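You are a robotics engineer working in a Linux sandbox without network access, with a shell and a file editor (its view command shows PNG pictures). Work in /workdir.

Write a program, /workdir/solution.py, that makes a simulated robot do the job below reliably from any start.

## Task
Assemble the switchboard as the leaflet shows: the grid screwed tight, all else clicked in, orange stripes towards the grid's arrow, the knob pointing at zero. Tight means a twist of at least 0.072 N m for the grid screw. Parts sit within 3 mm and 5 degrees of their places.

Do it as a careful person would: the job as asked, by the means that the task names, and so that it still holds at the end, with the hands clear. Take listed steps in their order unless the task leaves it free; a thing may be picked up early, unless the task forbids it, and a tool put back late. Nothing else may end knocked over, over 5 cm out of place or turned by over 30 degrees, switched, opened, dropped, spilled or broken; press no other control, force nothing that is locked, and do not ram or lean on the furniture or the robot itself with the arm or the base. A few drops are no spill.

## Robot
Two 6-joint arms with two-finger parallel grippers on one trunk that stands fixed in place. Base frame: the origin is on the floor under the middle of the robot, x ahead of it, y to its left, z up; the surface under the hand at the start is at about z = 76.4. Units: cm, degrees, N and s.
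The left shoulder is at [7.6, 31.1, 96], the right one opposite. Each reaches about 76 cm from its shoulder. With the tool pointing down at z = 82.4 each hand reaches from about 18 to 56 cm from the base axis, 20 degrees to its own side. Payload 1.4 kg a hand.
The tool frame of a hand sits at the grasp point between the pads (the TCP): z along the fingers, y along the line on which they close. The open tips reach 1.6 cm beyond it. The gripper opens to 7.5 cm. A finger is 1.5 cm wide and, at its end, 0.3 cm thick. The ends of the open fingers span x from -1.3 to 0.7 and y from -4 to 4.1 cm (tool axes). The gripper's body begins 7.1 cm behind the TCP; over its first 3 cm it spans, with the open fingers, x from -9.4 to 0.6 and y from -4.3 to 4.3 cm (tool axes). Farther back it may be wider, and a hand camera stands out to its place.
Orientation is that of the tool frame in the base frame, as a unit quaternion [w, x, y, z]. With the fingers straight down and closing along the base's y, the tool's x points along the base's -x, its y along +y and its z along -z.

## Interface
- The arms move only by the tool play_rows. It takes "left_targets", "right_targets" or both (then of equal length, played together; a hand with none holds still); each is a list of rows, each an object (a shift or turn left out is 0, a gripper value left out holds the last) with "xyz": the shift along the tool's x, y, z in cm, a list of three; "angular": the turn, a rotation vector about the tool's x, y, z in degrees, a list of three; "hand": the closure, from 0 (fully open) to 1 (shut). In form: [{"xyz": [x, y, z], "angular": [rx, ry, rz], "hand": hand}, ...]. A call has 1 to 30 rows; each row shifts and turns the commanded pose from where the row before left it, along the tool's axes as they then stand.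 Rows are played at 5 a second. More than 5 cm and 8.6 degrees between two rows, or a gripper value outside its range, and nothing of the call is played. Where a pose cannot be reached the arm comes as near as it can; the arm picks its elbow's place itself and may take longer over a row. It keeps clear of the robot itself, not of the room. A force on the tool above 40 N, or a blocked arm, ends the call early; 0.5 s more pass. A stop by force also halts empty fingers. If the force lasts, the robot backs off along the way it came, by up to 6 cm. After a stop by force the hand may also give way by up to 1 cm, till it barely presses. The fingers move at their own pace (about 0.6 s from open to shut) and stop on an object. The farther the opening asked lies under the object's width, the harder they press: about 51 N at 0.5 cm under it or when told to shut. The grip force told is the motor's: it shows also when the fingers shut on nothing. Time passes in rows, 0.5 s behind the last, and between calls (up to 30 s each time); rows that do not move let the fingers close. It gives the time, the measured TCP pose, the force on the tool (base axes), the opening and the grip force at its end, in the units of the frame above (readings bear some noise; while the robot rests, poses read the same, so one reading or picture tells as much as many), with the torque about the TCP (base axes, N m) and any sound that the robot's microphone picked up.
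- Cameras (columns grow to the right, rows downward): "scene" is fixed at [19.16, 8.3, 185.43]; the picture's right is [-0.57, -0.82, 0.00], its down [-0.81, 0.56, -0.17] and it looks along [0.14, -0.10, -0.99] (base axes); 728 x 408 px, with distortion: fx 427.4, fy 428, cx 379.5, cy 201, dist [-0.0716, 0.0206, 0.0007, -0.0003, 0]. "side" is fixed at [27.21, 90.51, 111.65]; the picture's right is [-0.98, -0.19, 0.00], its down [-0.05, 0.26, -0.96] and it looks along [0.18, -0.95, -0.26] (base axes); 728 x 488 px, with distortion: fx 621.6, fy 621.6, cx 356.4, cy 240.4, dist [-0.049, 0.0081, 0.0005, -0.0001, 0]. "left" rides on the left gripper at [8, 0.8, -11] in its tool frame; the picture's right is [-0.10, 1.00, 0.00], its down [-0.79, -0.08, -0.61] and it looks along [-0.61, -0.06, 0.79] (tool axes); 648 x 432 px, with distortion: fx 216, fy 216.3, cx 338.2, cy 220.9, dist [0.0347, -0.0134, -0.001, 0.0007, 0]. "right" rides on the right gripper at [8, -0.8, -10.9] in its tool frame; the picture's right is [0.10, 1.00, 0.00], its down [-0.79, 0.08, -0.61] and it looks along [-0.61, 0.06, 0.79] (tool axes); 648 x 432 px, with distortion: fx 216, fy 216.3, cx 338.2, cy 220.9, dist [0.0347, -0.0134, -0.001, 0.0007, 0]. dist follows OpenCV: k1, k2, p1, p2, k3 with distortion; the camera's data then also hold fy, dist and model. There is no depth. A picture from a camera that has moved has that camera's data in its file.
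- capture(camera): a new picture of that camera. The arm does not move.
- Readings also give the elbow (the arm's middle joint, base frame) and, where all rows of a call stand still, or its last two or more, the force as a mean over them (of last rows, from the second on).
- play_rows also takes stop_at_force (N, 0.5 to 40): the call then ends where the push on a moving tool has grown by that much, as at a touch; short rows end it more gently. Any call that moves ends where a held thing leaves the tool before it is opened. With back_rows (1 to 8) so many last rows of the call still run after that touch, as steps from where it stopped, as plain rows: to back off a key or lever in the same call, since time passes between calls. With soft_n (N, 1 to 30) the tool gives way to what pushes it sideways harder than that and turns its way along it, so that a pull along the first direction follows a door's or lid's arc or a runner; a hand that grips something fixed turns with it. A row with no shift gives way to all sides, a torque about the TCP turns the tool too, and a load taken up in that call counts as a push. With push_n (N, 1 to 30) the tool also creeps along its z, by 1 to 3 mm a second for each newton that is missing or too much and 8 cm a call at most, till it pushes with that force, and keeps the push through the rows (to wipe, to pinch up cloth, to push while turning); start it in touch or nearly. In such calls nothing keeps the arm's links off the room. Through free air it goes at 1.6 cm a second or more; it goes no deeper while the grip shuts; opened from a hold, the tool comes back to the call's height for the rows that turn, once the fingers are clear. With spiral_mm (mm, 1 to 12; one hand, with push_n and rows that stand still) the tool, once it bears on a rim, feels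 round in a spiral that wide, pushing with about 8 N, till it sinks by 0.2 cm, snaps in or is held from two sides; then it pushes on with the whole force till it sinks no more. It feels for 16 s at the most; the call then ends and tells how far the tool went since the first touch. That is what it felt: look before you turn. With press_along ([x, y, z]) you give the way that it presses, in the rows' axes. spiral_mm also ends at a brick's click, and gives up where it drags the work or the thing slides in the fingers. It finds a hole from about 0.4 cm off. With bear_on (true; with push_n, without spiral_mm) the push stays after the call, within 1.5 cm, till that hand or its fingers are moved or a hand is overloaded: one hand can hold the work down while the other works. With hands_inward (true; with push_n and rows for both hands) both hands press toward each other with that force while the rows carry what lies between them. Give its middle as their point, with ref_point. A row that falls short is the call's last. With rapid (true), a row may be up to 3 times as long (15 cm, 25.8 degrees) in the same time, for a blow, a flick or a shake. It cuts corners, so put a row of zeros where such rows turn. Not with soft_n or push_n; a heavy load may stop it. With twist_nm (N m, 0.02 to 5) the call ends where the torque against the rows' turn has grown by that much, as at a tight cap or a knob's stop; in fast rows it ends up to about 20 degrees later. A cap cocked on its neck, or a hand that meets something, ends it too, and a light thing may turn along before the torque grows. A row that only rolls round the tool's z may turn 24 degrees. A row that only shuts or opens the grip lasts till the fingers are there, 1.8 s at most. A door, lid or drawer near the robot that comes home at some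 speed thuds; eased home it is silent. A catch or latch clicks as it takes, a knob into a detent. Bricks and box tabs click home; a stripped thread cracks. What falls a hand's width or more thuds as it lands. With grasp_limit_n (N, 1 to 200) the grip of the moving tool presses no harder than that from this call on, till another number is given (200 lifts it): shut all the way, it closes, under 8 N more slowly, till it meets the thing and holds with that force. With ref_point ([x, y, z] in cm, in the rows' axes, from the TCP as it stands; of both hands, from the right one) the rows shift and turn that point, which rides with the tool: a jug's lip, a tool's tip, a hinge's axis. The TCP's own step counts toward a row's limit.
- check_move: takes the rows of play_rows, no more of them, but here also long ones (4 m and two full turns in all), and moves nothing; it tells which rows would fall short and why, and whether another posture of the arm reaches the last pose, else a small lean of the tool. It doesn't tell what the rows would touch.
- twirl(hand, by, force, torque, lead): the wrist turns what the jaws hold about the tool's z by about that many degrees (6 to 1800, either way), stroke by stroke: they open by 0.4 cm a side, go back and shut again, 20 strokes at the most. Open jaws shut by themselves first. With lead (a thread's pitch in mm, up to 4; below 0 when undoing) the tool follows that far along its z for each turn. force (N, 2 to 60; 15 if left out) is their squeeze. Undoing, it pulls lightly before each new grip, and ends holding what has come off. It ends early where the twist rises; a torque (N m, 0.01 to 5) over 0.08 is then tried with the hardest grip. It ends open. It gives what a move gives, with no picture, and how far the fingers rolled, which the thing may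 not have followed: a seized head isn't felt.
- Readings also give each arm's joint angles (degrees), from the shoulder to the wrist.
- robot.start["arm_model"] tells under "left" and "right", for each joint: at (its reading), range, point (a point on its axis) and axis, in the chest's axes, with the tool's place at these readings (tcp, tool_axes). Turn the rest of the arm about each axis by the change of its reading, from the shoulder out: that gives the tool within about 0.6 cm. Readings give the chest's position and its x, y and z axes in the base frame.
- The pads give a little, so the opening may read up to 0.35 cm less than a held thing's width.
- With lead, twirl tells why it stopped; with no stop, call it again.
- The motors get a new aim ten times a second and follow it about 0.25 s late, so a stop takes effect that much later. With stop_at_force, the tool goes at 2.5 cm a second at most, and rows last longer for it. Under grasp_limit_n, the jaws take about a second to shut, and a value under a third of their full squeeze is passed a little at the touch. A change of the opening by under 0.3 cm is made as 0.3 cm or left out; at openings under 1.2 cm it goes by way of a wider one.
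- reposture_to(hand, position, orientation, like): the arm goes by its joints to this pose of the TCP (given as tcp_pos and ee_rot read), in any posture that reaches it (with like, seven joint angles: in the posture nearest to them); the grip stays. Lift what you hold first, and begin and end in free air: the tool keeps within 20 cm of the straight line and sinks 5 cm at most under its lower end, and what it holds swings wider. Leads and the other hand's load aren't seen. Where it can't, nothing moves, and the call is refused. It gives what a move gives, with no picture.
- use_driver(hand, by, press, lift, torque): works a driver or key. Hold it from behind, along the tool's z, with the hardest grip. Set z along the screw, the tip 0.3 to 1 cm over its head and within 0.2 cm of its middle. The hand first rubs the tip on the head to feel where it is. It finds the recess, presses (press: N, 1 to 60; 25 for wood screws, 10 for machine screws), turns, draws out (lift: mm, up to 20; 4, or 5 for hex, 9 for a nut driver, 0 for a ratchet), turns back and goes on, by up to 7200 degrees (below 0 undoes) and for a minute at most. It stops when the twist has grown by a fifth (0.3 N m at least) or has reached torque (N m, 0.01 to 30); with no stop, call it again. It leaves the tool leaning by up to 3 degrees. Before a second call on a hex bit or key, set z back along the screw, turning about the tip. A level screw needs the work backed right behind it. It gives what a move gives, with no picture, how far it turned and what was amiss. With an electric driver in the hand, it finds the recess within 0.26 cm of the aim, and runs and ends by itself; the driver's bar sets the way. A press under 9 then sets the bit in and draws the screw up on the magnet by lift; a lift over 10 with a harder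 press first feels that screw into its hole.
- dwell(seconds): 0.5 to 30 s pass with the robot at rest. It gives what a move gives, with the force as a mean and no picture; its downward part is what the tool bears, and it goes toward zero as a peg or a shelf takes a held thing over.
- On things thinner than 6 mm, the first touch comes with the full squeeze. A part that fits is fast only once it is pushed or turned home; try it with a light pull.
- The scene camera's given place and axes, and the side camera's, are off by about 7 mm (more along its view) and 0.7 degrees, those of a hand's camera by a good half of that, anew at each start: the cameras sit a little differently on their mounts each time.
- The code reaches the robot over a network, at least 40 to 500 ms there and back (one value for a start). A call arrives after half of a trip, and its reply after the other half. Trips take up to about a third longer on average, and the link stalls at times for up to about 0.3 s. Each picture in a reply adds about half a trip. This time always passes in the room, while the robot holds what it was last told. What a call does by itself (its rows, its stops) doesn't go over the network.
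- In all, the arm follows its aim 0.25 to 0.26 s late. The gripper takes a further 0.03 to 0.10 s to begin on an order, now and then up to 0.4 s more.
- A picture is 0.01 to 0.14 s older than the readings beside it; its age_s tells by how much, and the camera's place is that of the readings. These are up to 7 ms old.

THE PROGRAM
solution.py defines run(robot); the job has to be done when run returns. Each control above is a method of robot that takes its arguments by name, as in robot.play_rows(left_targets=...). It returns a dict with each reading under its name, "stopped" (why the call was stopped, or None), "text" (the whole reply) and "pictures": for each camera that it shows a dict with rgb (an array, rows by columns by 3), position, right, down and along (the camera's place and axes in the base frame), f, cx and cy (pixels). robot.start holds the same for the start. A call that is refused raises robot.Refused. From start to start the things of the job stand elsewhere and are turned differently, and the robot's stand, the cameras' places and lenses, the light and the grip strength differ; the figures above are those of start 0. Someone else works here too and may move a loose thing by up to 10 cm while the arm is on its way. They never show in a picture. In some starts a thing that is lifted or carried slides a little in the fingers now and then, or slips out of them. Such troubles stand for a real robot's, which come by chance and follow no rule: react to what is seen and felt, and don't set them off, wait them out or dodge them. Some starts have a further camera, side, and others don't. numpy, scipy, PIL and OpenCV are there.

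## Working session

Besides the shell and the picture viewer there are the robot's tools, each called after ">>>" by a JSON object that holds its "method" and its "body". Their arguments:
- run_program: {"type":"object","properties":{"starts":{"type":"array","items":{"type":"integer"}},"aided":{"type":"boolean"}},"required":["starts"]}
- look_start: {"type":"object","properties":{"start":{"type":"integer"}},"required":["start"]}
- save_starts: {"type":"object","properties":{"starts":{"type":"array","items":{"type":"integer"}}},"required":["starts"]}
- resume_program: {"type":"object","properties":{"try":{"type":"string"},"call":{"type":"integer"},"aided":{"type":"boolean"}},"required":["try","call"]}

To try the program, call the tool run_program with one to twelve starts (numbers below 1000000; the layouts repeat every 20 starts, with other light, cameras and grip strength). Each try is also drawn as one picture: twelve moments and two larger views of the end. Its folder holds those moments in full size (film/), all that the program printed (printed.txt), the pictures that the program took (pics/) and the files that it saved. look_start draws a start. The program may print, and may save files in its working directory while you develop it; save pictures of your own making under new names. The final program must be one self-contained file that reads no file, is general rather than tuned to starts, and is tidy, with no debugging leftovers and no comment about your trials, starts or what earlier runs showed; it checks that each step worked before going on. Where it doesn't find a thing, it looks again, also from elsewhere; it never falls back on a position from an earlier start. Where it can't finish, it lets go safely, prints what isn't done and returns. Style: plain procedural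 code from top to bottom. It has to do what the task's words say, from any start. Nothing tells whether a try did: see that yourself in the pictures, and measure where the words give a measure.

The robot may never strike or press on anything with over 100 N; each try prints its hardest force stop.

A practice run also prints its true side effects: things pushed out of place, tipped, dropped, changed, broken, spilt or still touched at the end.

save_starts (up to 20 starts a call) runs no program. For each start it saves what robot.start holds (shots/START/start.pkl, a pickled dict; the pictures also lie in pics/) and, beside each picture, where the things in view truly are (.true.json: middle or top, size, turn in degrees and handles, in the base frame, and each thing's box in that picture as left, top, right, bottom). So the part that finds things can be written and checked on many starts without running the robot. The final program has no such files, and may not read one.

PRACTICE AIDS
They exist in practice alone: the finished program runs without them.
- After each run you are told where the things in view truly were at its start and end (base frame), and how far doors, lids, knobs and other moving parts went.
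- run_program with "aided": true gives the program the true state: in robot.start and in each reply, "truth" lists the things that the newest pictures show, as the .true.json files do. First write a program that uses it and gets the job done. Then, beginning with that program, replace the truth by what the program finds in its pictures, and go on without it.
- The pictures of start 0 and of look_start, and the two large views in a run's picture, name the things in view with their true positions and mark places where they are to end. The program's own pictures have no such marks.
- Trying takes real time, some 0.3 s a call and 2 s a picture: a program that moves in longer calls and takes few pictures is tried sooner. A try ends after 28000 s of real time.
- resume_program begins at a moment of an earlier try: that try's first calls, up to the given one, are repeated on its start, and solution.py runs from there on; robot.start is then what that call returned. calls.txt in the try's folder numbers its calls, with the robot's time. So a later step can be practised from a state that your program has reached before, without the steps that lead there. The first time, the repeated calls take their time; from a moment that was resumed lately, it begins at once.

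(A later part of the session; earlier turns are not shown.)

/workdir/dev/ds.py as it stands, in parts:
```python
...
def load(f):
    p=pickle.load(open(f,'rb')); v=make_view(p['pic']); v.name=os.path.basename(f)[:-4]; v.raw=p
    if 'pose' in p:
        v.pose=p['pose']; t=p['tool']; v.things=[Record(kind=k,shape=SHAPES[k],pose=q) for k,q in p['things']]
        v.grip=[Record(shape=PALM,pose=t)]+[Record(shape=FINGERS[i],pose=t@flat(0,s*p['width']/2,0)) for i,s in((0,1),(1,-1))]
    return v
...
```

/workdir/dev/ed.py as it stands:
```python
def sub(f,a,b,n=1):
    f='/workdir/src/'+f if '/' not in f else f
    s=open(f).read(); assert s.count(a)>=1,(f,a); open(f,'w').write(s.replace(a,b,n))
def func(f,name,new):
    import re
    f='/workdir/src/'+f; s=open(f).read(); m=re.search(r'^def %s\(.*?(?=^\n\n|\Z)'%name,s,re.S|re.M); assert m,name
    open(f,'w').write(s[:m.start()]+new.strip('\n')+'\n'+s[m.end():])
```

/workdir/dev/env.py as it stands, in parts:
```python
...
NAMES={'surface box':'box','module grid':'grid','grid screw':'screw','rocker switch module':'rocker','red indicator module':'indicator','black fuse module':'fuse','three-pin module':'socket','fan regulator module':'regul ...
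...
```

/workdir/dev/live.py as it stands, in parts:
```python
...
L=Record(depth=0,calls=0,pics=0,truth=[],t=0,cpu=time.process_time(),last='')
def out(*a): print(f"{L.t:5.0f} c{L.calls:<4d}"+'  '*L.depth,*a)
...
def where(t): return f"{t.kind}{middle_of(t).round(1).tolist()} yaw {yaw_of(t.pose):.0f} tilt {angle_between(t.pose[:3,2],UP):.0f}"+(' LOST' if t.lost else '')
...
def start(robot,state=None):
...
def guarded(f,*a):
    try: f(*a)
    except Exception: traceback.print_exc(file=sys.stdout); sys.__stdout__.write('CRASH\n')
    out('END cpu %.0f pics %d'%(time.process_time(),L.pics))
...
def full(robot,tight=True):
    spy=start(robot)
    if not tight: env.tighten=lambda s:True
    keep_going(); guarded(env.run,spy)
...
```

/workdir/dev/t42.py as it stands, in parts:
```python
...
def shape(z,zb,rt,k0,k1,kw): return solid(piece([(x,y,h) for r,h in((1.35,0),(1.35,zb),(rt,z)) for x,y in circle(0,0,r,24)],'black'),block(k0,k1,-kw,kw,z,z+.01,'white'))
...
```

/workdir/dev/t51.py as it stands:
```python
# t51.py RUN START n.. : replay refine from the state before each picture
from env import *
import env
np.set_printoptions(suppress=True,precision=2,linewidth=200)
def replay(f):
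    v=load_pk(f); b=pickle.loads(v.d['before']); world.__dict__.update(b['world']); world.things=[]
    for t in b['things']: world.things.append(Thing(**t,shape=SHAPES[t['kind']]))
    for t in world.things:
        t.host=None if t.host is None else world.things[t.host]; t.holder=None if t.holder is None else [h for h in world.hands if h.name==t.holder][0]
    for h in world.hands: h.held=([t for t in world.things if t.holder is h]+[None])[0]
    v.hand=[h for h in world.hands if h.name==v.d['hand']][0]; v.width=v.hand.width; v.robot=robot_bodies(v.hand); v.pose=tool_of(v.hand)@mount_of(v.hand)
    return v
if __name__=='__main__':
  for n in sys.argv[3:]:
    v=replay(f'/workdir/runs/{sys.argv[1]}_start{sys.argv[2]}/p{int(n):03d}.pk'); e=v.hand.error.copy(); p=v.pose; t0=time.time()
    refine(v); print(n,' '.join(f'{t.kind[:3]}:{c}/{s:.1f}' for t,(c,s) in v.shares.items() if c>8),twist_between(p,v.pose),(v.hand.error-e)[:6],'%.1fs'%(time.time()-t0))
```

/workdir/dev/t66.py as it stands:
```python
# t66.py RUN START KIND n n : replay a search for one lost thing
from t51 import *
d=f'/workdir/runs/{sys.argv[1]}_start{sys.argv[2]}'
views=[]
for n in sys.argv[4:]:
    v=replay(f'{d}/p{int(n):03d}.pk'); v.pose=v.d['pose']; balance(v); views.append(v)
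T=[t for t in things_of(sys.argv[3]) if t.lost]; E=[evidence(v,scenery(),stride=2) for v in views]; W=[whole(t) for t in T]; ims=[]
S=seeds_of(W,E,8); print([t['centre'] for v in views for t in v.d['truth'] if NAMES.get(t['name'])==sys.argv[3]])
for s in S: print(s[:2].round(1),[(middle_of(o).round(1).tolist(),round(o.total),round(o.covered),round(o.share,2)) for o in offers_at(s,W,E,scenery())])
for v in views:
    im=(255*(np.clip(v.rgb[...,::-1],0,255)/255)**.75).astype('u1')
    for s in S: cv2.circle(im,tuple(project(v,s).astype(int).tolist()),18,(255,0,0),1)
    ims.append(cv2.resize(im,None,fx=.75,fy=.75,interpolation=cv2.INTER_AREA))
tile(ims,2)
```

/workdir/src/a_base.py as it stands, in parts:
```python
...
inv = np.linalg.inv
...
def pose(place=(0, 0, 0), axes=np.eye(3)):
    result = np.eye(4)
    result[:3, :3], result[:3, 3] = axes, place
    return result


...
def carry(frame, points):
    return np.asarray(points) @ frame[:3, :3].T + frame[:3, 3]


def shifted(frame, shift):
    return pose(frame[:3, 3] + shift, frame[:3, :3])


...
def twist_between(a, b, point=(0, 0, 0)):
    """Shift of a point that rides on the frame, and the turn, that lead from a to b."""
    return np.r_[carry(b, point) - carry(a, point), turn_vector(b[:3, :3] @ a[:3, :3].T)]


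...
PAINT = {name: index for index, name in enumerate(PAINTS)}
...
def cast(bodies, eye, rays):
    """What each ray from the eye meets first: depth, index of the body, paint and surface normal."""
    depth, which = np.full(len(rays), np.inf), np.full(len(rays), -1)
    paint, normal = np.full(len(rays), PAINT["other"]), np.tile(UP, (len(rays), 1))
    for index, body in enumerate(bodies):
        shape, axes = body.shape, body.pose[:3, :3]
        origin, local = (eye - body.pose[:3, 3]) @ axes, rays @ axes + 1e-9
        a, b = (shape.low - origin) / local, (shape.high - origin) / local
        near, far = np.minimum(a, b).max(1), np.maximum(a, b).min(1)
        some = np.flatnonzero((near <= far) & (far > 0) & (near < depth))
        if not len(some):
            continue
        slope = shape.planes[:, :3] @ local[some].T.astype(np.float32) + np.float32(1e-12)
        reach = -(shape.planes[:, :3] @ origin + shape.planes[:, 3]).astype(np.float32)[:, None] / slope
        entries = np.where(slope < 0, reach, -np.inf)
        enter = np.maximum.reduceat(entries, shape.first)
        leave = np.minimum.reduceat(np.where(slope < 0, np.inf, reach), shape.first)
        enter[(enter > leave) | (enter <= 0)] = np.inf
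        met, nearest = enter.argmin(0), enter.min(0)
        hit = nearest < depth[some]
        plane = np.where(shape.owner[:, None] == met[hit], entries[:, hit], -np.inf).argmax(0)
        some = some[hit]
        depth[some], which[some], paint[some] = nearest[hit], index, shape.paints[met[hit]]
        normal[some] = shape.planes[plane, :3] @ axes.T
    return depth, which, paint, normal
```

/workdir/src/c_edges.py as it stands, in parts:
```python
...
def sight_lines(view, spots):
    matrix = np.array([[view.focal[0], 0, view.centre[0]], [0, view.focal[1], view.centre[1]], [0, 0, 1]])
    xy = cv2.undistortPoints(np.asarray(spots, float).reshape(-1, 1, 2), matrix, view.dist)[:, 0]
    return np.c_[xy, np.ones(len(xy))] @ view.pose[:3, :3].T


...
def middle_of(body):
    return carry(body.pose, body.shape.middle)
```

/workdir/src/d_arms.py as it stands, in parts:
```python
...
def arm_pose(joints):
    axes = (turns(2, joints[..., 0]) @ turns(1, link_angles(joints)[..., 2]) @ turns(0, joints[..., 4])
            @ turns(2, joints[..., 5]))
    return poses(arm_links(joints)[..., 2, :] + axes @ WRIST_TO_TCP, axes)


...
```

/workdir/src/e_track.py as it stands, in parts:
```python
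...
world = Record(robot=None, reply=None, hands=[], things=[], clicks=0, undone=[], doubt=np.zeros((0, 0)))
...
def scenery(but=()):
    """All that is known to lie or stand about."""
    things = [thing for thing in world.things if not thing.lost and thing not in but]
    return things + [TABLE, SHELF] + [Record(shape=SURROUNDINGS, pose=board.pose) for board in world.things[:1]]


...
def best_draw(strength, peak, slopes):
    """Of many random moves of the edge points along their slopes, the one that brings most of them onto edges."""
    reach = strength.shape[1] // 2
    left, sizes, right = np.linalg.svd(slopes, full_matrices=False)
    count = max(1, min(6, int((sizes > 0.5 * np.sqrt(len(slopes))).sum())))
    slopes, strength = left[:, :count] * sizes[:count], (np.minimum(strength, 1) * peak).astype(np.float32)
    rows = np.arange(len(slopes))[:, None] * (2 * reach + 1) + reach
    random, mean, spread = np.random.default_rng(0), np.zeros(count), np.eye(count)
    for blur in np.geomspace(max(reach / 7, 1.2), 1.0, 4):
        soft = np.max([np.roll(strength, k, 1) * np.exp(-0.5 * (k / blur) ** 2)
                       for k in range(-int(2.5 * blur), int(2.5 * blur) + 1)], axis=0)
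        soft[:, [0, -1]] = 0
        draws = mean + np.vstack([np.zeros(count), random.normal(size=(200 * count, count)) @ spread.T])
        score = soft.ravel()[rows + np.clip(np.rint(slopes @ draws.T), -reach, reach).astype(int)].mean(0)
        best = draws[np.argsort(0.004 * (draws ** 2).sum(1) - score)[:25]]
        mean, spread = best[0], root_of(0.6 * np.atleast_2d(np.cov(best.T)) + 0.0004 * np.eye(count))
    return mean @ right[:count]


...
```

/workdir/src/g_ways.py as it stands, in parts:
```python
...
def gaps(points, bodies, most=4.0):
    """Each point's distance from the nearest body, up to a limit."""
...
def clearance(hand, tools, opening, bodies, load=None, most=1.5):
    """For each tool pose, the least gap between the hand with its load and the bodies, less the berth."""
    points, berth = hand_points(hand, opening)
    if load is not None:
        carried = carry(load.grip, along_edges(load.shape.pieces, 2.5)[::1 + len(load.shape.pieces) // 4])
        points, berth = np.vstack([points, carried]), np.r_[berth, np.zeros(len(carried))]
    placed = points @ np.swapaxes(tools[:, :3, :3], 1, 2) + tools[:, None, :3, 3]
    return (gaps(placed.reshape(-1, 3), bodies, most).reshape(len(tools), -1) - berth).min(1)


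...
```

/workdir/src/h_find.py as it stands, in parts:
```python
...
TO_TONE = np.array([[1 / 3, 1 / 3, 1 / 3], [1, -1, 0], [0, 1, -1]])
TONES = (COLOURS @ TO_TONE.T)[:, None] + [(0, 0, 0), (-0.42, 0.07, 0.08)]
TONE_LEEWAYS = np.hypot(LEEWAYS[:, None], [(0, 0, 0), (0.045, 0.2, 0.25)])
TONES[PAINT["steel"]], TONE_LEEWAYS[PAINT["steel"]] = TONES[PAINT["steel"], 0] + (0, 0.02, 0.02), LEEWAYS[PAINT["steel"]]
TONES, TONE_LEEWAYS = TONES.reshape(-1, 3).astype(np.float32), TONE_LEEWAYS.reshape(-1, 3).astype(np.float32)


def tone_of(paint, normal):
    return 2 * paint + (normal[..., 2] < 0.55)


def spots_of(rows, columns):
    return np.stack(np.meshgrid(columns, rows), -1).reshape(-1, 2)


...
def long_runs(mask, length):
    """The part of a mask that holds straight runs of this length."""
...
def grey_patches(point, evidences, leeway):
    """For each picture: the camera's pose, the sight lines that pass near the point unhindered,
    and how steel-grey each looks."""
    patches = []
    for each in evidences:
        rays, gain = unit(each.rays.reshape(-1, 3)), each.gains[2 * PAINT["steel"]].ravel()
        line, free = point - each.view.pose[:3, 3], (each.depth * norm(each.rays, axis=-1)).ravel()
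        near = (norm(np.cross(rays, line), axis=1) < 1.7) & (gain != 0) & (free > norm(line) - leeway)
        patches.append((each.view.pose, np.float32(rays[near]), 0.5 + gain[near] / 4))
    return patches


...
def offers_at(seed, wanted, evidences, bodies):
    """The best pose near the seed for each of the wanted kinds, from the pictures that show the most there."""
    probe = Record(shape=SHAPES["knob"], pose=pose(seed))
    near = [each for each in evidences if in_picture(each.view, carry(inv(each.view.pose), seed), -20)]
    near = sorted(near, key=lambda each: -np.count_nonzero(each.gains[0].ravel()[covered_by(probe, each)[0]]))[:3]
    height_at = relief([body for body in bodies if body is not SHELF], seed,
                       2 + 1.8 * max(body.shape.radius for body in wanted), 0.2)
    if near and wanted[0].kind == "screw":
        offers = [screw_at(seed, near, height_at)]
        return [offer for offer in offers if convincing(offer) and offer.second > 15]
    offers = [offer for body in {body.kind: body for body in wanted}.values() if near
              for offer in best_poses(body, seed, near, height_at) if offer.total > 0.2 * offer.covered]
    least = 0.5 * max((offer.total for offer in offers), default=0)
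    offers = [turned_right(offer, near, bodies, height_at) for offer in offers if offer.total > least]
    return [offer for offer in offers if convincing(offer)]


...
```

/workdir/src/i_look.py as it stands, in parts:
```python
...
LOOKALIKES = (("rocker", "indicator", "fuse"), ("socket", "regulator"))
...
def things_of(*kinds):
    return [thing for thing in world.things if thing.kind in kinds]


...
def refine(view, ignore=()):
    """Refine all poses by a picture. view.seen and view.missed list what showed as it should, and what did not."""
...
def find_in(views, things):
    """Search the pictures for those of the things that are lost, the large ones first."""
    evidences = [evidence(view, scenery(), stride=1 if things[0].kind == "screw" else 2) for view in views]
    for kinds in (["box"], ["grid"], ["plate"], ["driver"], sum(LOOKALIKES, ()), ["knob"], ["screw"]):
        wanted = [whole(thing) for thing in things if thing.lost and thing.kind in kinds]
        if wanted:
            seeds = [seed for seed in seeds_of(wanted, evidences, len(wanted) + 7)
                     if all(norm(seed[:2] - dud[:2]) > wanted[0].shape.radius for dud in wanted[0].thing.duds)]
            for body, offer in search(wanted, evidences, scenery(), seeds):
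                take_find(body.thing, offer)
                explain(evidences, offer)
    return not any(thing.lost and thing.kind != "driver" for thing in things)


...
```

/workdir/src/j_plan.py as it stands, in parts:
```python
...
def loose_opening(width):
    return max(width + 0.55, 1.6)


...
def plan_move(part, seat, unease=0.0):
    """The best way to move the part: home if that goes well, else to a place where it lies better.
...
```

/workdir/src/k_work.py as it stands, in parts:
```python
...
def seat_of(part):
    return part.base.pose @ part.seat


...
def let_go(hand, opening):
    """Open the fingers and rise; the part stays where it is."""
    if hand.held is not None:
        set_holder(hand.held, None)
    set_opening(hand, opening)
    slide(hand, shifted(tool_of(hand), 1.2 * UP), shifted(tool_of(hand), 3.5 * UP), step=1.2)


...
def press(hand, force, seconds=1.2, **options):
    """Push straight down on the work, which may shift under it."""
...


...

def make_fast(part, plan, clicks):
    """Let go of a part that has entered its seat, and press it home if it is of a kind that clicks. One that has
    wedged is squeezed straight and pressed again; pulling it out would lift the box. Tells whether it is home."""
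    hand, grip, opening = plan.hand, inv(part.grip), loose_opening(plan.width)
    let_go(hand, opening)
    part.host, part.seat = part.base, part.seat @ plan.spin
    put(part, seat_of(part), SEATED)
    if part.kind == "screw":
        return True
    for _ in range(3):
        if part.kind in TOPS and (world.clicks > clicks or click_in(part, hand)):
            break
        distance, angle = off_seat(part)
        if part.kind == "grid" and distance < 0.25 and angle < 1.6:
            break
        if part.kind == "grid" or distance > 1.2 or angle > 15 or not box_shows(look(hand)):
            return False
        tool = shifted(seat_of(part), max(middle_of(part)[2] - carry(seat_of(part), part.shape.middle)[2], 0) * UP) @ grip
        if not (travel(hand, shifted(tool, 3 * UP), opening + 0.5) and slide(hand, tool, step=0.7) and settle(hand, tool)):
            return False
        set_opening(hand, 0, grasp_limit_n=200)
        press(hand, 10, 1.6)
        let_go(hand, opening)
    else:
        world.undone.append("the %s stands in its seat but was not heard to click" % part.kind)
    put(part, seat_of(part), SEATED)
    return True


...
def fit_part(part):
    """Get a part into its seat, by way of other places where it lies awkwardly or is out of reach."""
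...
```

```bash
cd /workdir && cat > /tmp/e2.py <<'EOF'
import sys; sys.path.insert(0,'/workdir/dev')
from ed import *
sub('e_track.py','''    left, sizes, right = np.linalg.svd(slopes, full_matrices=False)
    count = max(1, min(6, int((sizes > 0.5 * np.sqrt(len(slopes))).sum())))
    slopes, strength = left[:, :count] * sizes[:count], (np.minimum(strength, 1) * peak).astype(np.float32)
''','''    squares, ways = np.linalg.eigh(slopes.T @ slopes / len(slopes))
    count = int(np.clip((squares > 0.25).sum(), 1, 6))
    slopes, strength = slopes @ ways[:, -count:], (np.minimum(strength, 1) * peak).astype(np.float32)
''')
sub('e_track.py','''    return mean @ right[:count]''','''    return ways[:, -count:] @ mean''')
EOF
python /tmp/e2.py; python dev/t51.py 038 2 30 41 47; python dev/ins.py 036 | grep -E "soc|reg" | cut -c1-170 | head -50
cat > solution.py <<'EOF'
import sys; sys.path.insert(0,'/workdir/dev')
from live import *
def tr(part):
    c=min([x for x in L.truth if NAMES.get(x['name'])==part.kind],key=lambda x:norm(np.array(x['centre'])-middle_of(part)))
    b=[x for x in L.truth if x['name']=='surface box'][0]
    return f"{c['centre']} yaw {c['yaw']} tilt {c['tilt']} box {b['centre'][:2]} {b['yaw']}"
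def go(spy):
    old=env.make_fast
    def mf(part,plan,clicks):
        out('HELD 4',tr(part))
        for f in (8,12,17,23,30):
            env.press(plan.hand,f,1.2); out('HELD',f,tr(part),'w',plan.hand.width)
            if world.clicks>clicks: break
        env.press(plan.hand,3,1.0); out('HELD 3',tr(part))
        return old(part,plan,clicks)
    env.make_fast=mf
    for p in sorted(things_of('rocker'),key=lambda p:-p.seat[1,3])[:3]: env.fit_part(p)
def run(robot): guarded(go,start(robot,'/workdir/runs/038_start2/90rocker.state'))
EOF
```

```text
30 boa:199/0.7 box:207/0.8 gri:393/0.9 pla:149/0.9 kno:82/0.9 roc:92/0.7 roc:69/0.8 roc:27/0.2 ind:92/0.0 fus:51/0.7 soc:99/0.5 [-0.22  0.25 -0.03 -0.21 -0.1  -0.05] [-0.1   0.12 -0.46  0.33 -0.02 -0.07] 0.7s
41 boa:158/1.0 box:110/1.0 gri:487/0.8 roc:45/1.0 roc:81/0.6 [ 0.01 -0.05  0.03  0.05 -0.06 -0.05] [-0.01  0.02 -0.01 -0.   -0.   -0.01] 0.6s
47 boa:194/1.0 box:209/1.0 gri:472/0.8 roc:20/1.0 roc:65/0.9 ind:43/0.5 [ 0.03 -0.09 -0.01 -0.08  0.09 -0.13] [ 0.01  0.   -0.01  0.    0.02  0.01] 0.5s
0 c858 soc ho18 e0,0,0.2 t1 h-0.03 !19 OK
0 c915 reg ho6 e0.1,0,0.1 t2 h0.03 !30 OK
1 c862 soc ho6 e0.1,0,0.1 t1 h0.12 !30 OK
1 c1065 reg ho18 e-0.1,-0.1,0 t2 h0.14 !19 OK
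15 c919 soc ho18 e0.1,0,0.1 t1 h0.09 !19 OK
15 c1011 reg ho18 e0,-2.2,0.2 t2 h1.29 S1.39 FAIL 0.18 t2
15 c1090 reg ho6 e0,0,0 t0 h1.46 S1.45 FAIL 0.07 t0
15 c1192 reg ho6 e-0.1,-0.1,0.1 t0 h1.44 S1.52 FAIL 0.01 t0
15 c1261 reg ho0 e0,0,0.1 t0 h1.47 S1.58 FAIL -0.05 t0
19 c1185 soc ho18 e0.1,0,0.3 t0 h0.37 !30 OK
19 c1224 reg ho0 e0.1,1.8,0.1 t0 h0.01 !19 x x FAIL 0.34 t0
4 c927 soc ho18 e0,0,0 t2 h0.23 !30 OK
4 c1024 reg ho12 e0.1,0,0 t2 h1.37 S0.29 !19 OK
8 c971 soc ho6 e0,0,0.1 t1 h0.06 !19 OK
8 c1012 reg ho6 e0,-0.1,0.1 t1 h0.07 !30 OK
9 c890 soc ho6 e-0.1,-0.1,0 t0 h1.52 S1.51 FAIL 0. t2
9 c932 soc ho12 e-0.1,-0.1,0.1 t1 h0.13 !30 OK
9 c979 reg ho6 e0,-0.1,0.2 t2 h0.04 !30 OK
```

>>> {"method": "resume_program", "body": {"try": "038_start2", "call": 90, "aided": true}}

```text
start 2: the program ran to its end; ended at 368 s after 154 calls; force stops 0; side effects: none; picture: runs/039_start2/film.png
truly, at the start (base frame, cm): surface box middle [44.0, -11.6, 79.1], turned -89.0 degrees; module grid middle [57.0, 13.2, 78.8], turned -89.0 degrees; grid screw middle [63.1, -16.0, 78.1], turned -89.0 degrees; grid screw middle [63.2, -20.4, 78.1], turned -89.0 degrees; rocker switch module middle [42.2, 3.4, 79.0], turned -89.0 degrees; rocker switch module middle [42.1, 9.2, 79.0], turned -89.0 degrees; rocker switch module middle [42.0, 15.0, 79.0], turned -89.0 degrees; rocker switch module middle [41.8, 20.8, 79.0], turned -89.0 degrees; red indicator module middle [32.9, -29.2, 78.5], turned 148.0 degrees; black fuse module middle [45.7, -42.1, 78.5], turned 67.0 degrees; three-pin module middle [42.9, -35.2, 78.7], turned -45.0 degrees; fan regulator module middle [31.6, -46.0, 78.8], turned 164.0 degrees; regulator knob middle [40.8, -28.3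, 78.1], turned 78.0 degrees; face plate middle [58.5, -36.8, 78.7], turned -89.0 degrees; switchboard kit board middle [49.5, -11.5, 77.2], turned -89.0 degrees; cross screwdriver middle [57.0, -11.4, 78.8], turned -88.0 degrees
truly, at the end (base frame, cm): surface box middle [44.0, -11.4, 79.1], turned -89.0 degrees; module grid middle [44.1, -11.3, 81.1], turned -89.0 degrees; grid screw middle [63.1, -16.0, 78.1], turned -89.0 degrees; grid screw middle [63.2, -20.4, 78.1], turned -89.0 degrees; rocker switch module middle [48.0, -6.1, 81.2], turned -89.0 degrees; rocker switch module middle [48.0, -8.7, 81.2], turned -89.0 degrees; rocker switch module middle [48.0, -11.3, 81.2], turned -89.0 degrees; rocker switch module middle [41.8, 20.8, 79.0], turned -89.0 degrees; red indicator module middle [32.9, -29.2, 78.5], turned 149.0 degrees; black fuse module middle [45.7, -42.1, 78.5], turned 67.0 degrees; three-pin module middle [43.0, -35.2, 78.7], turned -45.0 degrees; fan regulator module middle [31.5, -46.0, 78.8], turned 165.0 degrees; regulator knob middle [40.8, -28.3, 78.1], turned 78.0 degrees; face plate middle [58.5, -36.8, 78.7], turned -89.0 degrees; switchboard kit board middle [49.5, -11.4, 77.2], turned -89.0 degrees; cross screwdriver middle [57.0, -11.3, 78.8], turned -88.0 degrees
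```

```bash
cd /workdir; grep -E "HELD|press|line_up|FIT|click|Error" runs/039_start2/log.txt | sed -E 's/ +/ /g' | cut -c1-150
```

```text
 0 c90 FIT rocker
 202 c122 line_up True off [ 0.06 0.06 1.94 -0.19 -0.21 -0.01] TRUE d[-0.05 -0.06 0.04] yaw 1 tilt 0
 209 c127 press 4 False F [1. 1. 3.] h 0.96
 209 c127 HELD 4 [47.7, -6.3, 82.2] yaw -89.0 tilt 0 box [44.0, -11.6] -89.0
 210 c128 press 8 False F [0. 1. 6.] h 0.71
 210 c128 HELD 8 [47.8, -6.3, 81.9] yaw -89.0 tilt 0 box [44.0, -11.6] -89.0 w 4.49
 212 c129 press 12 False F [-1. -0. 10.] h 0.50
 212 c129 HELD 12 [47.8, -6.3, 81.7] yaw -89.0 tilt 0 box [44.0, -11.6] -89.0 w 4.49
 214 c130 press 17 False F [-1. 0. 16.] h 0.46
 214 c130 HELD 17 [47.8, -6.3, 81.6] yaw -89.0 tilt 0 box [44.0, -11.6] -89.0 w 4.49
 216 c131 press 23 False F [-1. 1. 22.] h 0.53
 216 c131 HELD 23 [47.8, -6.3, 81.6] yaw -89.0 tilt 1 box [44.0, -11.6] -89.0 w 4.49
 218 c132 press 30 True F [-1. 0. 26.] h 0.04
 218 c132 HELD 30 [47.8, -6.3, 81.2] yaw -89.0 tilt 1 box [44.0, -11.6] -89.0 w 4.49
 220 c133 press 3 False F [-2. -0. 10.] h 0.09
 220 c133 HELD 3 [47.8, -6.3, 81.2] yaw -89.0 tilt 1 box [44.0, -11.6] -89.0
 222 c135 FIT rocker -> True cpu 6
 222 c135 FIT rocker
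 259 c169 line_up True off [ 0.18 0.01 2.03 -0.35 -0.21 -0.21] TRUE d[-0.06 0.13 -0.12] yaw 1 tilt 0
 265 c174 press 4 False F [1. 0. 4.] h 1.62
 272 c180 press 4 False F [ 0. -0. 3.] h 1.09
 272 c180 HELD 4 [47.7, -8.9, 82.1] yaw -88.0 tilt 1 box [44.0, -11.6] -89.0
 274 c181 press 8 False F [-0. -1. 6.] h 0.70
 274 c181 HELD 8 [47.8, -8.9, 81.8] yaw -88.0 tilt 1 box [44.0, -11.6] -89.0 w 4.52
 276 c182 press 12 False F [-1. -1. 11.] h 0.66
 276 c182 HELD 12 [47.8, -8.9, 81.7] yaw -88.0 tilt 1 box [44.0, -11.6] -89.0 w 4.52
 278 c183 press 17 True F [-1. -1. 14.] h 0.22
 278 c183 HELD 17 [47.8, -8.9, 81.2] yaw -89.0 tilt 1 box [44.0, -11.6] -89.0 w 4.52
 280 c184 press 3 False F [-1. -0. 7.] h 0.17
 280 c184 HELD 3 [47.8, -8.9, 81.2] yaw -89.0 tilt 1 box [44.0, -11.6] -89.0
 282 c186 FIT rocker -> True cpu 11
 282 c186 FIT rocker
 334 c223 line_up True off [ 0.04 -0.04 1.84 -0.25 -0.21 0.13] TRUE d[-0.05 0.13 0.07] yaw 1 tilt 4
 341 c228 press 4 False F [ 0. -1. 3.] h 0.89
 341 c228 HELD 4 [47.9, -11.5, 82.1] yaw -89.0 tilt 4 box [44.0, -11.5] -89.0
 342 c229 press 8 False F [-0. -1. 7.] h 0.68
 342 c229 HELD 8 [48.0, -11.4, 81.8] yaw -89.0 tilt 4 box [44.0, -11.5] -89.0 w 4.49
 344 c230 press 12 False F [-1. -2. 11.] h 0.66
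 344 c230 HELD 12 [48.0, -11.4, 81.8] yaw -89.0 tilt 5 box [44.0, -11.5] -89.0 w 4.49
 346 c231 press 17 False F [-2. -3. 16.] h 0.66
 346 c231 HELD 17 [48.0, -11.4, 81.7] yaw -89.0 tilt 5 box [44.0, -11.5] -89.0 w 4.49
 348 c232 press 23 False F [-2. -5. 22.] h 0.67
 348 c232 HELD 23 [48.0, -11.4, 81.7] yaw -89.0 tilt 5 box [44.0, -11.4] -89.0 w 4.49
 350 c233 press 30 False F [-3. -6. 28.] h 0.43
 350 c233 HELD 30 [48.0, -11.4, 81.6] yaw -89.0 tilt 6 box [44.0, -11.4] -89.0 w 4.49
 352 c234 press 3 False F [-2. -2. 9.] h 0.56
 352 c234 HELD 3 [48.0, -11.3, 81.7] yaw -89.0 tilt 5 box [44.0, -11.4] -89.0
 364 c242 press 19 True F [-1. 2. 15.] z 83.95
 368 c244 click_in True TRUE d[0.09 0.1 0.01] yaw 1 tilt 0
 368 c244 FIT rocker -> True cpu 18
```

```bash
cd /workdir && cat > /tmp/e3.py <<'EOF'
import sys; sys.path.insert(0,'/workdir/dev')
from ed import *
sub('a_base.py','''    depth, which = np.full(len(rays), np.inf), np.full(len(rays), -1)
''','''    if len(rays) > 30000:
        batches = [cast(bodies, eye, batch) for batch in np.array_split(rays, len(rays) // 15000)]
        return tuple(map(np.concatenate, zip(*batches)))
    depth, which = np.full(len(rays), np.inf), np.full(len(rays), -1)
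''')
func('h_find.py','evidence','''def steel_evidence(light, red, green, surfaces, in_box, plain):
    """How much each pixel looks like a screw: grey against wood and cloth, a bright spot against the dark grid,
    and elsewhere as the plain evidence says."""
    near = np.ones((5, 5), np.uint8)
    ground, cloth, dark = (cv2.erode(np.uint8(np.isin(surfaces, [PAINT[name] for name in names])), near) > 0
                           for names in (("wood", "cloth"), ("cloth",), ("black", "brass", "hole")))
    pink = red - 0.31 * green
    bare = np.float32(cloth & (pink > 0.07) & (pink < 0.17))
    sums = cv2.GaussianBlur(np.dstack([bare * (pink - 0.096), bare]), (0, 0), 7)
    pink -= cloth * np.maximum(sums[..., 0] / (sums[..., 1] + 0.02), 0)
    grey = np.clip((0.052 - pink) / 0.022, -2, 2) - cloth * np.clip((green - 0.1) / 0.02, 0, 4)
    spot = cv2.morphologyEx(cv2.morphologyEx(light, cv2.MORPH_CLOSE, near), cv2.MORPH_TOPHAT, np.ones((21, 21), np.uint8))
    shine = np.clip(np.minimum((spot - 0.27) / 0.08, grey + 1.5), -2, 2)
    steel = np.select([ground, dark & in_box], [grey, shine], np.minimum(0.5 * plain, 0.4))
    return np.minimum(steel, (light - 3.5) / 0.1) * ~long_runs(steel > 0.5, 41)


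def evidence(view, bodies, window=None, stride=1, tones=range(len(TONES))):
    """For each tone and pixel: how much better the tone explains the pixel than the bodies known to be there."""
    size, bodies = np.array(view.rgb.shape[1::-1]), view.robot + bodies
    low, high = (np.zeros(2, int), size) if window is None else np.clip(np.rint(window).astype(int), 0, size)
    columns, rows = (np.arange(min(a, c - 2), max(b, min(a, c - 2) + 2), stride) for a, b, c in zip(low, high, size))
    rays = sight_lines(view, spots_of(rows, columns))
    rgb = cv2.GaussianBlur(view.rgb, (0, 0), 0.5 * stride)[np.ix_(rows, columns)] + 6
    light, red, green = np.moveaxis(np.log(rgb) @ TO_TONE.T.astype(np.float32), -1, 0)
    depth, which, paint, normal = (each.reshape(light.shape + each.shape[1:]) for each in cast(bodies, view.pose[:3, 3], rays))
    grain = (1.2 * np.exp(-light)) ** 2

    def likeness(tone):
        (level, reddish, greenish), (hue, brighter, darker) = TONES[tone], TONE_LEEWAYS[tone]
        return np.exp(-0.5 * (((light - level) / np.where(light > level, brighter, darker)) ** 2
                              + ((red - reddish) ** 2 + 0.6 * (green - greenish) ** 2) / (hue ** 2 + grain)))

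    known, near = tone_of(paint, normal), np.ones((1 + 2 * (2 // stride),) * 2, np.uint8)
    expected = 0.15 * np.float32(cv2.morphologyEx(np.uint8(paint), cv2.MORPH_GRADIENT, np.ones((3, 3), np.uint8)) > 0)
    for tone in np.unique(known):
        alike = likeness(tone)
        if tone == 2 * PAINT["cloth"]:
            alike = np.maximum(alike, 0.6 * likeness(2 * PAINT["leaf"]))
        expected = np.maximum(expected, alike * cv2.dilate(np.uint8(known == tone), near))
    free = cv2.dilate(np.uint8(np.isin(paint, (PAINT["other"], PAINT["paper"])) | (which < len(view.robot))), near) == 0
    gains = np.zeros((len(TONES),) + light.shape, np.float32)
    for tone in tones:
        gains[tone] = free * np.log((likeness(tone) + 0.08) / (expected + 0.08))
    in_box = np.array([getattr(body, "kind", "") in ("box", "grid") for body in bodies])[which]
    gains[STEEL:STEEL + 2] = free * steel_evidence(light, red, green, paint, in_box, gains[STEEL])
    return Record(view=view, low=np.array([columns[0], rows[0]]), stride=stride, gains=gains,
                  depth=np.float32(depth), rays=rays.reshape(light.shape + (3,)))
''')
sub('h_find.py','''TONES, TONE_LEEWAYS = TONES.reshape(-1, 3).astype(np.float32), TONE_LEEWAYS.reshape(-1, 3).astype(np.float32)
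''','''TONES, TONE_LEEWAYS = TONES.reshape(-1, 3).astype(np.float32), TONE_LEEWAYS.reshape(-1, 3).astype(np.float32)
STEEL = 2 * PAINT["steel"]
''')
sub('h_find.py','''each.gains[2 * PAINT["steel"]].ravel()''','''each.gains[STEEL].ravel()''')
sub('h_find.py','''np.count_nonzero(each.gains[0].ravel()''','''np.count_nonzero(each.gains[STEEL].ravel()''')
sub('i_look.py','''    evidences = [evidence(view, scenery(), stride=1 if things[0].kind == "screw" else 2) for view in views]
''','''    fineness = dict(tones=[STEEL]) if things[0].kind == "screw" else dict(stride=2)
    evidences = [evidence(view, scenery(), **fineness) for view in views]
''')
sub('k_work.py','''    hand, grip, opening = plan.hand, inv(part.grip), loose_opening(plan.width)
    let_go(hand, opening)
''','''    hand, grip, opening = plan.hand, inv(part.grip), loose_opening(plan.width)
    press_held(part, hand, clicks)
    let_go(hand, opening)
''')
sub('k_work.py','''        press(hand, 10, 1.6)
        let_go(hand, opening)
''','''        press(hand, 10, 1.6)
        press_held(part, hand, clicks)
        let_go(hand, opening)
''')
sub('k_work.py','''def make_fast(''','''def press_held(part, hand, clicks):
    """A narrow module resists all the way in and tips easily, so it is first pressed while the fingers keep it straight."""
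    if part.kind in LOOKALIKES[0]:
        for force in (10, 19, 30):
            if world.clicks == clicks:
                press(hand, force)
        press(hand, 3, 1.4)


def make_fast(''')
EOF
python /tmp/e3.py; OPENBLAS_NUM_THREADS=1 python /tmp/m.py;  python dev/t66.py 036 15 indicator 174 175 | head -3; cat dev/t46.py | head -20
```

```text
import 98 98
views 143 143
refine 144 144
True 4.493246997
screws 343 190
False 7.678599720999999
mods 343 157
plan knob 1.4 369 187
plan screw 2.8 426 179
plan screw 1.9 459 178
plan fuse 0.4 459 184
[[33.8, 7.3, 78.7], [33.8, 7.3, 78.7]]
[34.4  8.8] [([33.6, 7.7, 78.6], 2345, 1784, np.float64(0.88))]
[ 45.6 -17.6] []
# t46.py RUN START n,n n,n ...: replay the screw search, listing offers against the truth
from env import *
import env,re
d=glob.glob(f'/workdir/runs/{sys.argv[1]}*start{sys.argv[2]}')[0]
T=json.load(open(glob.glob(f'/workdir/shots/{int(sys.argv[2])%20}/pics/*scene.true.json')[0]))
T=T['things'] if isinstance(T,dict) else T
true=[np.array(t['centre']) for t in T if 'screw' in t['name'] and 'driver' not in t['name']]
for pair in sys.argv[3:]:
    views=[load_pk(f'{d}/p{int(n):03d}.pk') for n in pair.split(',')]; [world_from(v) for v in views]
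    for t in things_of('screw'): t.lost=True
    for v in views: balance(v)
    t0=time.time(); E=[evidence(v,scenery()) for v in views]; W=[whole(t) for t in things_of('screw')]
    out=[]
    for s in seeds_of(W,E,9):
        near=[e for e in E if in_picture(e.view,carry(inv(e.view.pose),s),-20)]
        if not near: continue
        o=screw_at(s,near,relief([b for b in scenery() if b is not SHELF],s,4,.2))
        if convincing(o): out.append('%s%.0f/%.0f/%.2f'%('*' if min([norm(middle_of(o)[:2]-c[:2]) for c in true]+[9])<1.8 else '',o.total,o.second,o.share))
    print(sys.argv[2],pair,len(true),' '.join(out),'%.1fs'%(time.time()-t0))
```

```bash
cd /workdir && cat > /tmp/e4.py <<'EOF'
import sys; sys.path.insert(0,'/workdir/dev')
from ed import *
sub('g_ways.py','''    placed = points @ np.swapaxes(tools[:, :3, :3], 1, 2) + tools[:, None, :3, 3]
    return (gaps(placed.reshape(-1, 3), bodies, most).reshape(len(tools), -1) - berth).min(1)
''','''    least = []
    for batch in np.array_split(tools, 1 + len(tools) // 200):
        placed = points @ np.swapaxes(batch[:, :3, :3], 1, 2) + batch[:, None, :3, 3]
        least.append((gaps(placed.reshape(-1, 3), bodies, most).reshape(len(batch), -1) - berth).min(1))
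    return np.concatenate(least)
''')
EOF
python /tmp/e4.py; cat >> /tmp/m.py <<'EOF'
import tracemalloc,env
tracemalloc.start()
for name in ('ease','relief','free_places','onward_costs','seat_costs','joints_for'):
    def w(f,name):
        def g(*a,**k):
            tracemalloc.reset_peak(); b=tracemalloc.get_traced_memory()[0]; r=f(*a,**k); P[name]=max(P.get(name,0),(tracemalloc.get_traced_memory()[1]-b)>>20); return r
        return g
    setattr(env,name,w(getattr(env,name),name))
for p in things_of('screw','knob'): P={}; plan_move(p,seat_of(p)); print(P)
EOF
OPENBLAS_NUM_THREADS=1 python /tmp/m.py | tail -9; python dev/t46.py 038 5 23,24;  python dev/t46.py 036 8 23,24
```

```text
False 8.070607403
mods 345 162
plan knob 1.3 345 196
plan screw 2.4 345 197
plan screw 1.6 345 196
plan fuse 0.5 345 198
{'relief': 21, 'joints_for': 6, 'ease': 31, 'seat_costs': 25, 'free_places': 41, 'onward_costs': 38}
{'relief': 21, 'joints_for': 3, 'ease': 19, 'seat_costs': 27, 'free_places': 37, 'onward_costs': 12}
{'relief': 21, 'joints_for': 3, 'ease': 19, 'seat_costs': 28, 'free_places': 37, 'onward_costs': 12}
5 23,24 2 *387/176/0.90 *528/79/0.83 *429/85/0.71 *529/80/0.83 *387/176/0.90 *387/176/0.90 *386/172/0.90 *387/176/0.90 *386/175/0.89 4.8s
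8 23,24 2 *396/155/0.87 *205/72/0.77 264/0/0.60 *206/73/0.77 *397/155/0.87 *175/47/0.82 *396/155/0.88 *397/155/0.87 *202/74/0.77 3.3s
```

```bash
cd /workdir && W=170 L=30 ./sec 039 2 rocker 2; W=170 L=30 ./sec 039 2 rocker 3; sed -n '/c135 *FIT rocker$/,/c235/p' runs/039_start2/log.txt | grep '\. p' | sed -E 's/ +/ /g' | tr '\n' ';' | cut -c1-1500
```

```text
c135 FIT rocker
c139 inspect True rocker[42.8, 8.8, 79.1] yaw 1 tilt 1 TRUE d[-0.05 0.02 0.01] yaw 1 tilt 0
c139 plan right HOME cost 1.7 tilt 19 hold 18 w4.6 open 6.2 pad [0.4 1.22] away [0. 0. 3.5]
c150 take True w 4.52 g 57.3 slip [-0.02 0.01 0. -0.1 -0.54 0.44] TRUE d[-0.05 -0.12 0.02] yaw 1 tilt 0
c169 line_up True off [0.18 0.01 2.03 -0.35 -0.21 -0.21] TRUE d[-0.06 0.13 -0.12] yaw 1 tilt 0
c174 press 4 False F [1. 0. 4.] h 1.62
c180 press 4 False F [0. -0. 3.] h 1.09
c180 HELD 4 [47.7, -8.9, 82.1] yaw -88.0 tilt 1 box [44.0, -11.6] -89.0
c181 press 8 False F [-0. -1. 6.] h 0.70
c181 HELD 8 [47.8, -8.9, 81.8] yaw -88.0 tilt 1 box [44.0, -11.6] -89.0 w 4.52
c182 press 12 False F [-1. -1. 11.] h 0.66
c182 HELD 12 [47.8, -8.9, 81.7] yaw -88.0 tilt 1 box [44.0, -11.6] -89.0 w 4.52
c183 press 17 True F [-1. -1. 14.] h 0.22
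c183 HELD 17 [47.8, -8.9, 81.2] yaw -89.0 tilt 1 box [44.0, -11.6] -89.0 w 4.52
c184 press 3 False F [-1. -0. 7.] h 0.17
c184 HELD 3 [47.8, -8.9, 81.2] yaw -89.0 tilt 1 box [44.0, -11.6] -89.0
c186 put_home True off [0. 0. -0. 0. 0. 0.] TRUE d[0.12 0.05 0.] yaw 1 tilt 1
c186 FIT rocker -> True cpu 11
c186 FIT rocker
c191 inspect True rocker[42.7, 14.7, 79.0] yaw 1 tilt 1 TRUE d[0.16 0.07 0.13] yaw 0 tilt 0
c191 plan right HOME cost 2.9 tilt 29 hold 30 w4.6 open 6.2 pad [0.4 1.22] away [0. 0. 3.5]
c204 take True w 4.49 g 56.9 slip [0.24 0.01 0.07 -0.07 -0.24 -0.09] TRUE d[0.1 -0.04 0.1] yaw 0 tilt 0
c206 . p60 r roc:77/0.5 
c211 afresh rocker [0. -0.15 -0.03 -2.86 -0.18 -0.03] 70/0.68
c223 line_up True off [0.04 -0.04 1.84 -0.25 -0.21 0.13] TRUE d[-0.05 0.13 0.07] yaw 1 tilt 4
c228 press 4 False F [0. -1. 3.] h 0.89
c228 HELD 4 [47.9, -11.5, 82.1] yaw -89.0 tilt 4 box [44.0, -11.5] -89.0
c229 press 8 False F [-0. -1. 7.] h 0.68
c229 HELD 8 [48.0, -11.4, 81.8] yaw -89.0 tilt 4 box [44.0, -11.5] -89.0 w 4.49
c230 press 12 False F [-1. -2. 11.] h 0.66
c230 HELD 12 [48.0, -11.4, 81.8] yaw -89.0 tilt 5 box [44.0, -11.5] -89.0 w 4.49
c231 press 17 False F [-2. -3. 16.] h 0.66
c231 HELD 17 [48.0, -11.4, 81.7] yaw -89.0 tilt 5 box [44.0, -11.5] -89.0 w 4.49
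c232 press 23 False F [-2. -5. 22.] h 0.67
c232 HELD 23 [48.0, -11.4, 81.7] yaw -89.0 tilt 5 box [44.0, -11.4] -89.0 w 4.49
c233 press 30 False F [-3. -6. 28.] h 0.43
c233 HELD 30 [48.0, -11.4, 81.6] yaw -89.0 tilt 6 box [44.0, -11.4] -89.0 w 4.49
c234 press 3 False F [-2. -2. 9.] h 0.56
c234 HELD 3 [48.0, -11.3, 81.7] yaw -89.0 tilt 5 box [44.0, -11.4] -89.0
c242 press 19 True F [-1. 2. 15.] z 83.95
c244 click_in True TRUE d[0.09 0.1 0.01] yaw 1 tilt 0
c244 put_home True off [-0. 0. 0. -0. -0. 0.] TRUE d[0.09 0.1 0.01] yaw 1 tilt 0
c244 FIT rocker -> True cpu 18
 226 c137 . p45 r ; 227 c139 . p46 r ; 233 c142 . p47 r ; 235 c145 . p48 r ; 241 c150 . p49 r roc:76/0.7 ; 244 c152 . p50 r roc:67/0.7 ; 249 c157 . p51 r roc:75/0.7 ; 252 c161 . p52 r roc:73/0.7 ; 256 c165 . p53 r roc:77/0.7 ; 259 c169 . p54 r roc:69/0.7 ; 291 c189 . p55 l ; 294 c191 . p56 l ; 305 c195 . p57 r ; 307 c198 . p58 r ; 314 c204 . p59 r roc:74/0.6 ; 318 c206 . p60 r roc:77/0.5 ; 323 c211 . p61 r roc:70/0.7 ; 327 c215 . p62 r roc:65/0.6 ; 330 c219 . p63 r roc:65/0.6 ; 334 c223 . p64 r roc:67/0.6 ;
```

```bash
cd /workdir && cat > dev/t67.py <<'EOF'
# t67.py RUN START n..: held part vs seat: by reading, by camera place, after refine
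from t51 import *
for n in sys.argv[3:]:
    v=replay(f'/workdir/runs/{sys.argv[1]}_start{sys.argv[2]}/p{int(n):03d}.pk'); h=v.hand
    jump=twist_between(shifted(h.read,-h.bias),h.shoulder@arm_pose(h.joints))
    G=things_of('grid')[0]; rel=lambda:carry(inv(G.pose),h.held.pose[:3,3]) if h.held else 0
    a=rel(); refine(v); print(n,'jump',jump[:3].round(2),'bias',h.bias.round(2),'before',np.round(a,2),'after',np.round(rel(),2),h.force.round())
EOF
python dev/t67.py 039 2 41 42 43 44 50 51 52 53 54 61 62 63 64
```

```text
41 jump [-0.02 -0.03  0.  ] bias [-0.05 -0.09  0.07] before [3.83 5.12 0.83] after [3.8  5.27 0.9 ] [0. 1. 0.]
42 jump [-0.02  0.01  0.01] bias [-0.05 -0.09  0.06] before [4.03 5.23 1.08] after [4.03 5.23 1.09] [-2. -0. -1.]
43 jump [-0.    0.   -0.01] bias [-0.05 -0.09  0.06] before [3.9  5.17 0.85] after [3.9  5.08 0.82] [ 0.  0. -0.]
44 jump [ 0.01 -0.01 -0.01] bias [-0.04 -0.09  0.07] before [3.98 5.23 1.05] after [3.97 5.26 1.06] [ 2.  1. -0.]
50 jump [ 0.    0.   -0.02] bias [-0.04 -0.1   0.07] before [3.93 2.46 3.66] after [3.93 2.36 3.69] [ 0.  0. -0.]
51 jump [-0.02 -0.02 -0.01] bias [-0.04 -0.1   0.07] before [3.92 2.57 0.88] after [3.96 2.47 1.03] [-0. -1. -1.]
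52 jump [ 0.01 -0.01  0.01] bias [-0.04 -0.1   0.07] before [3.88 2.55 0.98] after [3.79 2.66 0.98] [-0. -1.  0.]
53 jump [-0.    0.   -0.03] bias [-0.04 -0.1   0.08] before [3.85 2.63 0.89] after [3.91 2.5  0.94] [-2. -0.  0.]
54 jump [ 0.02 -0.02  0.01] bias [-0.04 -0.1   0.08] before [4.04 2.69 1.14] after [4.09 2.61 1.15] [-2. -0. -0.]
61 jump [0.01 0.04 0.02] bias [-0.04 -0.1   0.07] before [4.02 0.04 1.01] after [ 3.96 -0.06  1.  ] [-2.  1.  0.]
62 jump [-0.01 -0.    0.03] bias [-0.04 -0.1   0.07] before [ 3.84 -0.01  0.92] after [ 3.84 -0.01  0.87] [ 1.  0. -0.]
63 jump [ 0.02 -0.02  0.  ] bias [-0.04 -0.09  0.08] before [ 3.81 -0.    0.88] after [ 3.79 -0.04  0.89] [ 0.  1. -0.]
64 jump [ 0.01  0.05 -0.02] bias [-0.04 -0.1   0.07] before [ 3.96 -0.06  0.92] after [ 3.95 -0.04  0.96] [ 1. -0.  0.]
```

```bash
cd /workdir && cat runs/037_start9/solution.py; head -60 runs/037_start9/log.txt | cut -c1-150; ls runs/037_start9
```

```text
import sys; sys.path.insert(0,'/workdir/dev')
from live import *
def run(robot):
    meet_robot(robot); H=world.hands; log=[]
    cmd={h.name:h.read.copy() for h in H}
    def to(qs,n=None):
        kw={}
        goals={h.name:h.shoulder@arm_pose(q) for h,q in zip(H,qs)}
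        count=max(len(between(cmd[k],goals[k],4.5,8)) for k in goals)
        for h in H:
            tw=twist_between(cmd[h.name],goals[h.name]); last=cmd[h.name]; rows=[]
            for i in range(count):
                s=nudged(cmd[h.name],tw*(i+1)/count); st=inv(last)@s; rows.append(dict(xyz=st[:3,3].tolist(),angular=turn_vector(st).tolist())); last=s
            kw[h.name+'_targets']=rows; cmd[h.name]=goals[h.name]
        r=robot.play_rows(**kw); note(r)
        log.append((np.array(qs),np.array([arm_joints(inv(h.shoulder)@h.read) for h in H]),np.array([r[h.name+'_joint angles'] for h in H]),np.array([h.force for h in H]),r['time'],r['stopped']))
    rng=np.random.default_rng(1)
    for x,y,p in ((33,20,0),(44,16,20),(56,16,35)):
        q0=np.array([arm_joints(inv(h.shoulder)@pointing((x,y*s,92),-20*s,p)) for h,s in zip(H,(1,-1))])
        to(q0); d=0
        for s in [1]*10+[-1]*20+[1]*10:
            d+=.12*s; to(q0+d)
        for _ in range(16): to(q0+rng.normal(size=q0.shape)*.5)
    pickle.dump(log,open('fr.pk','wb'))
calls.txt
film
film.png
fr.pk
pics
printed.txt
solution.pyhead: cannot open 'runs/037_start9/log.txt' for reading: No such file or directory
```

```bash
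cd /workdir && python - <<'EOF'
import pickle,numpy as np
np.set_printoptions(suppress=True,linewidth=200,precision=2)
L=pickle.load(open('runs/037_start9/fr.pk','rb'))
import matplotlib
EOF
python - <<'EOF'
import pickle,numpy as np,cv2
np.set_printoptions(suppress=True,linewidth=200,precision=2)
L=pickle.load(open('/workdir/runs/037_start9/fr.pk','rb'))
c=np.array([l[0] for l in L]); m=np.array([l[1] for l in L])
im=np.full((600,1200,3),255,'u1')
for b in range(2):
  s=slice(57*(b+1),57*(b+2))
  for j in range(6):
    x0,y0=200*j,150+300*b
    for arr,col in ((c[s,0,j],(0,0,255)),(m[s,0,j],(255,0,0))):
        pts=np.c_[x0+3.4*np.arange(57),y0-80*(arr-c[s,0,j][0])].astype(int)
        cv2.polylines(im,[pts],False,col,1)
cv2.imwrite('/workdir/v/t.png',im)
EOF
```

```text
Traceback (most recent call last):
  File "<stdin>", line 4, in <module>
ModuleNotFoundError: No module named 'matplotlib'
```

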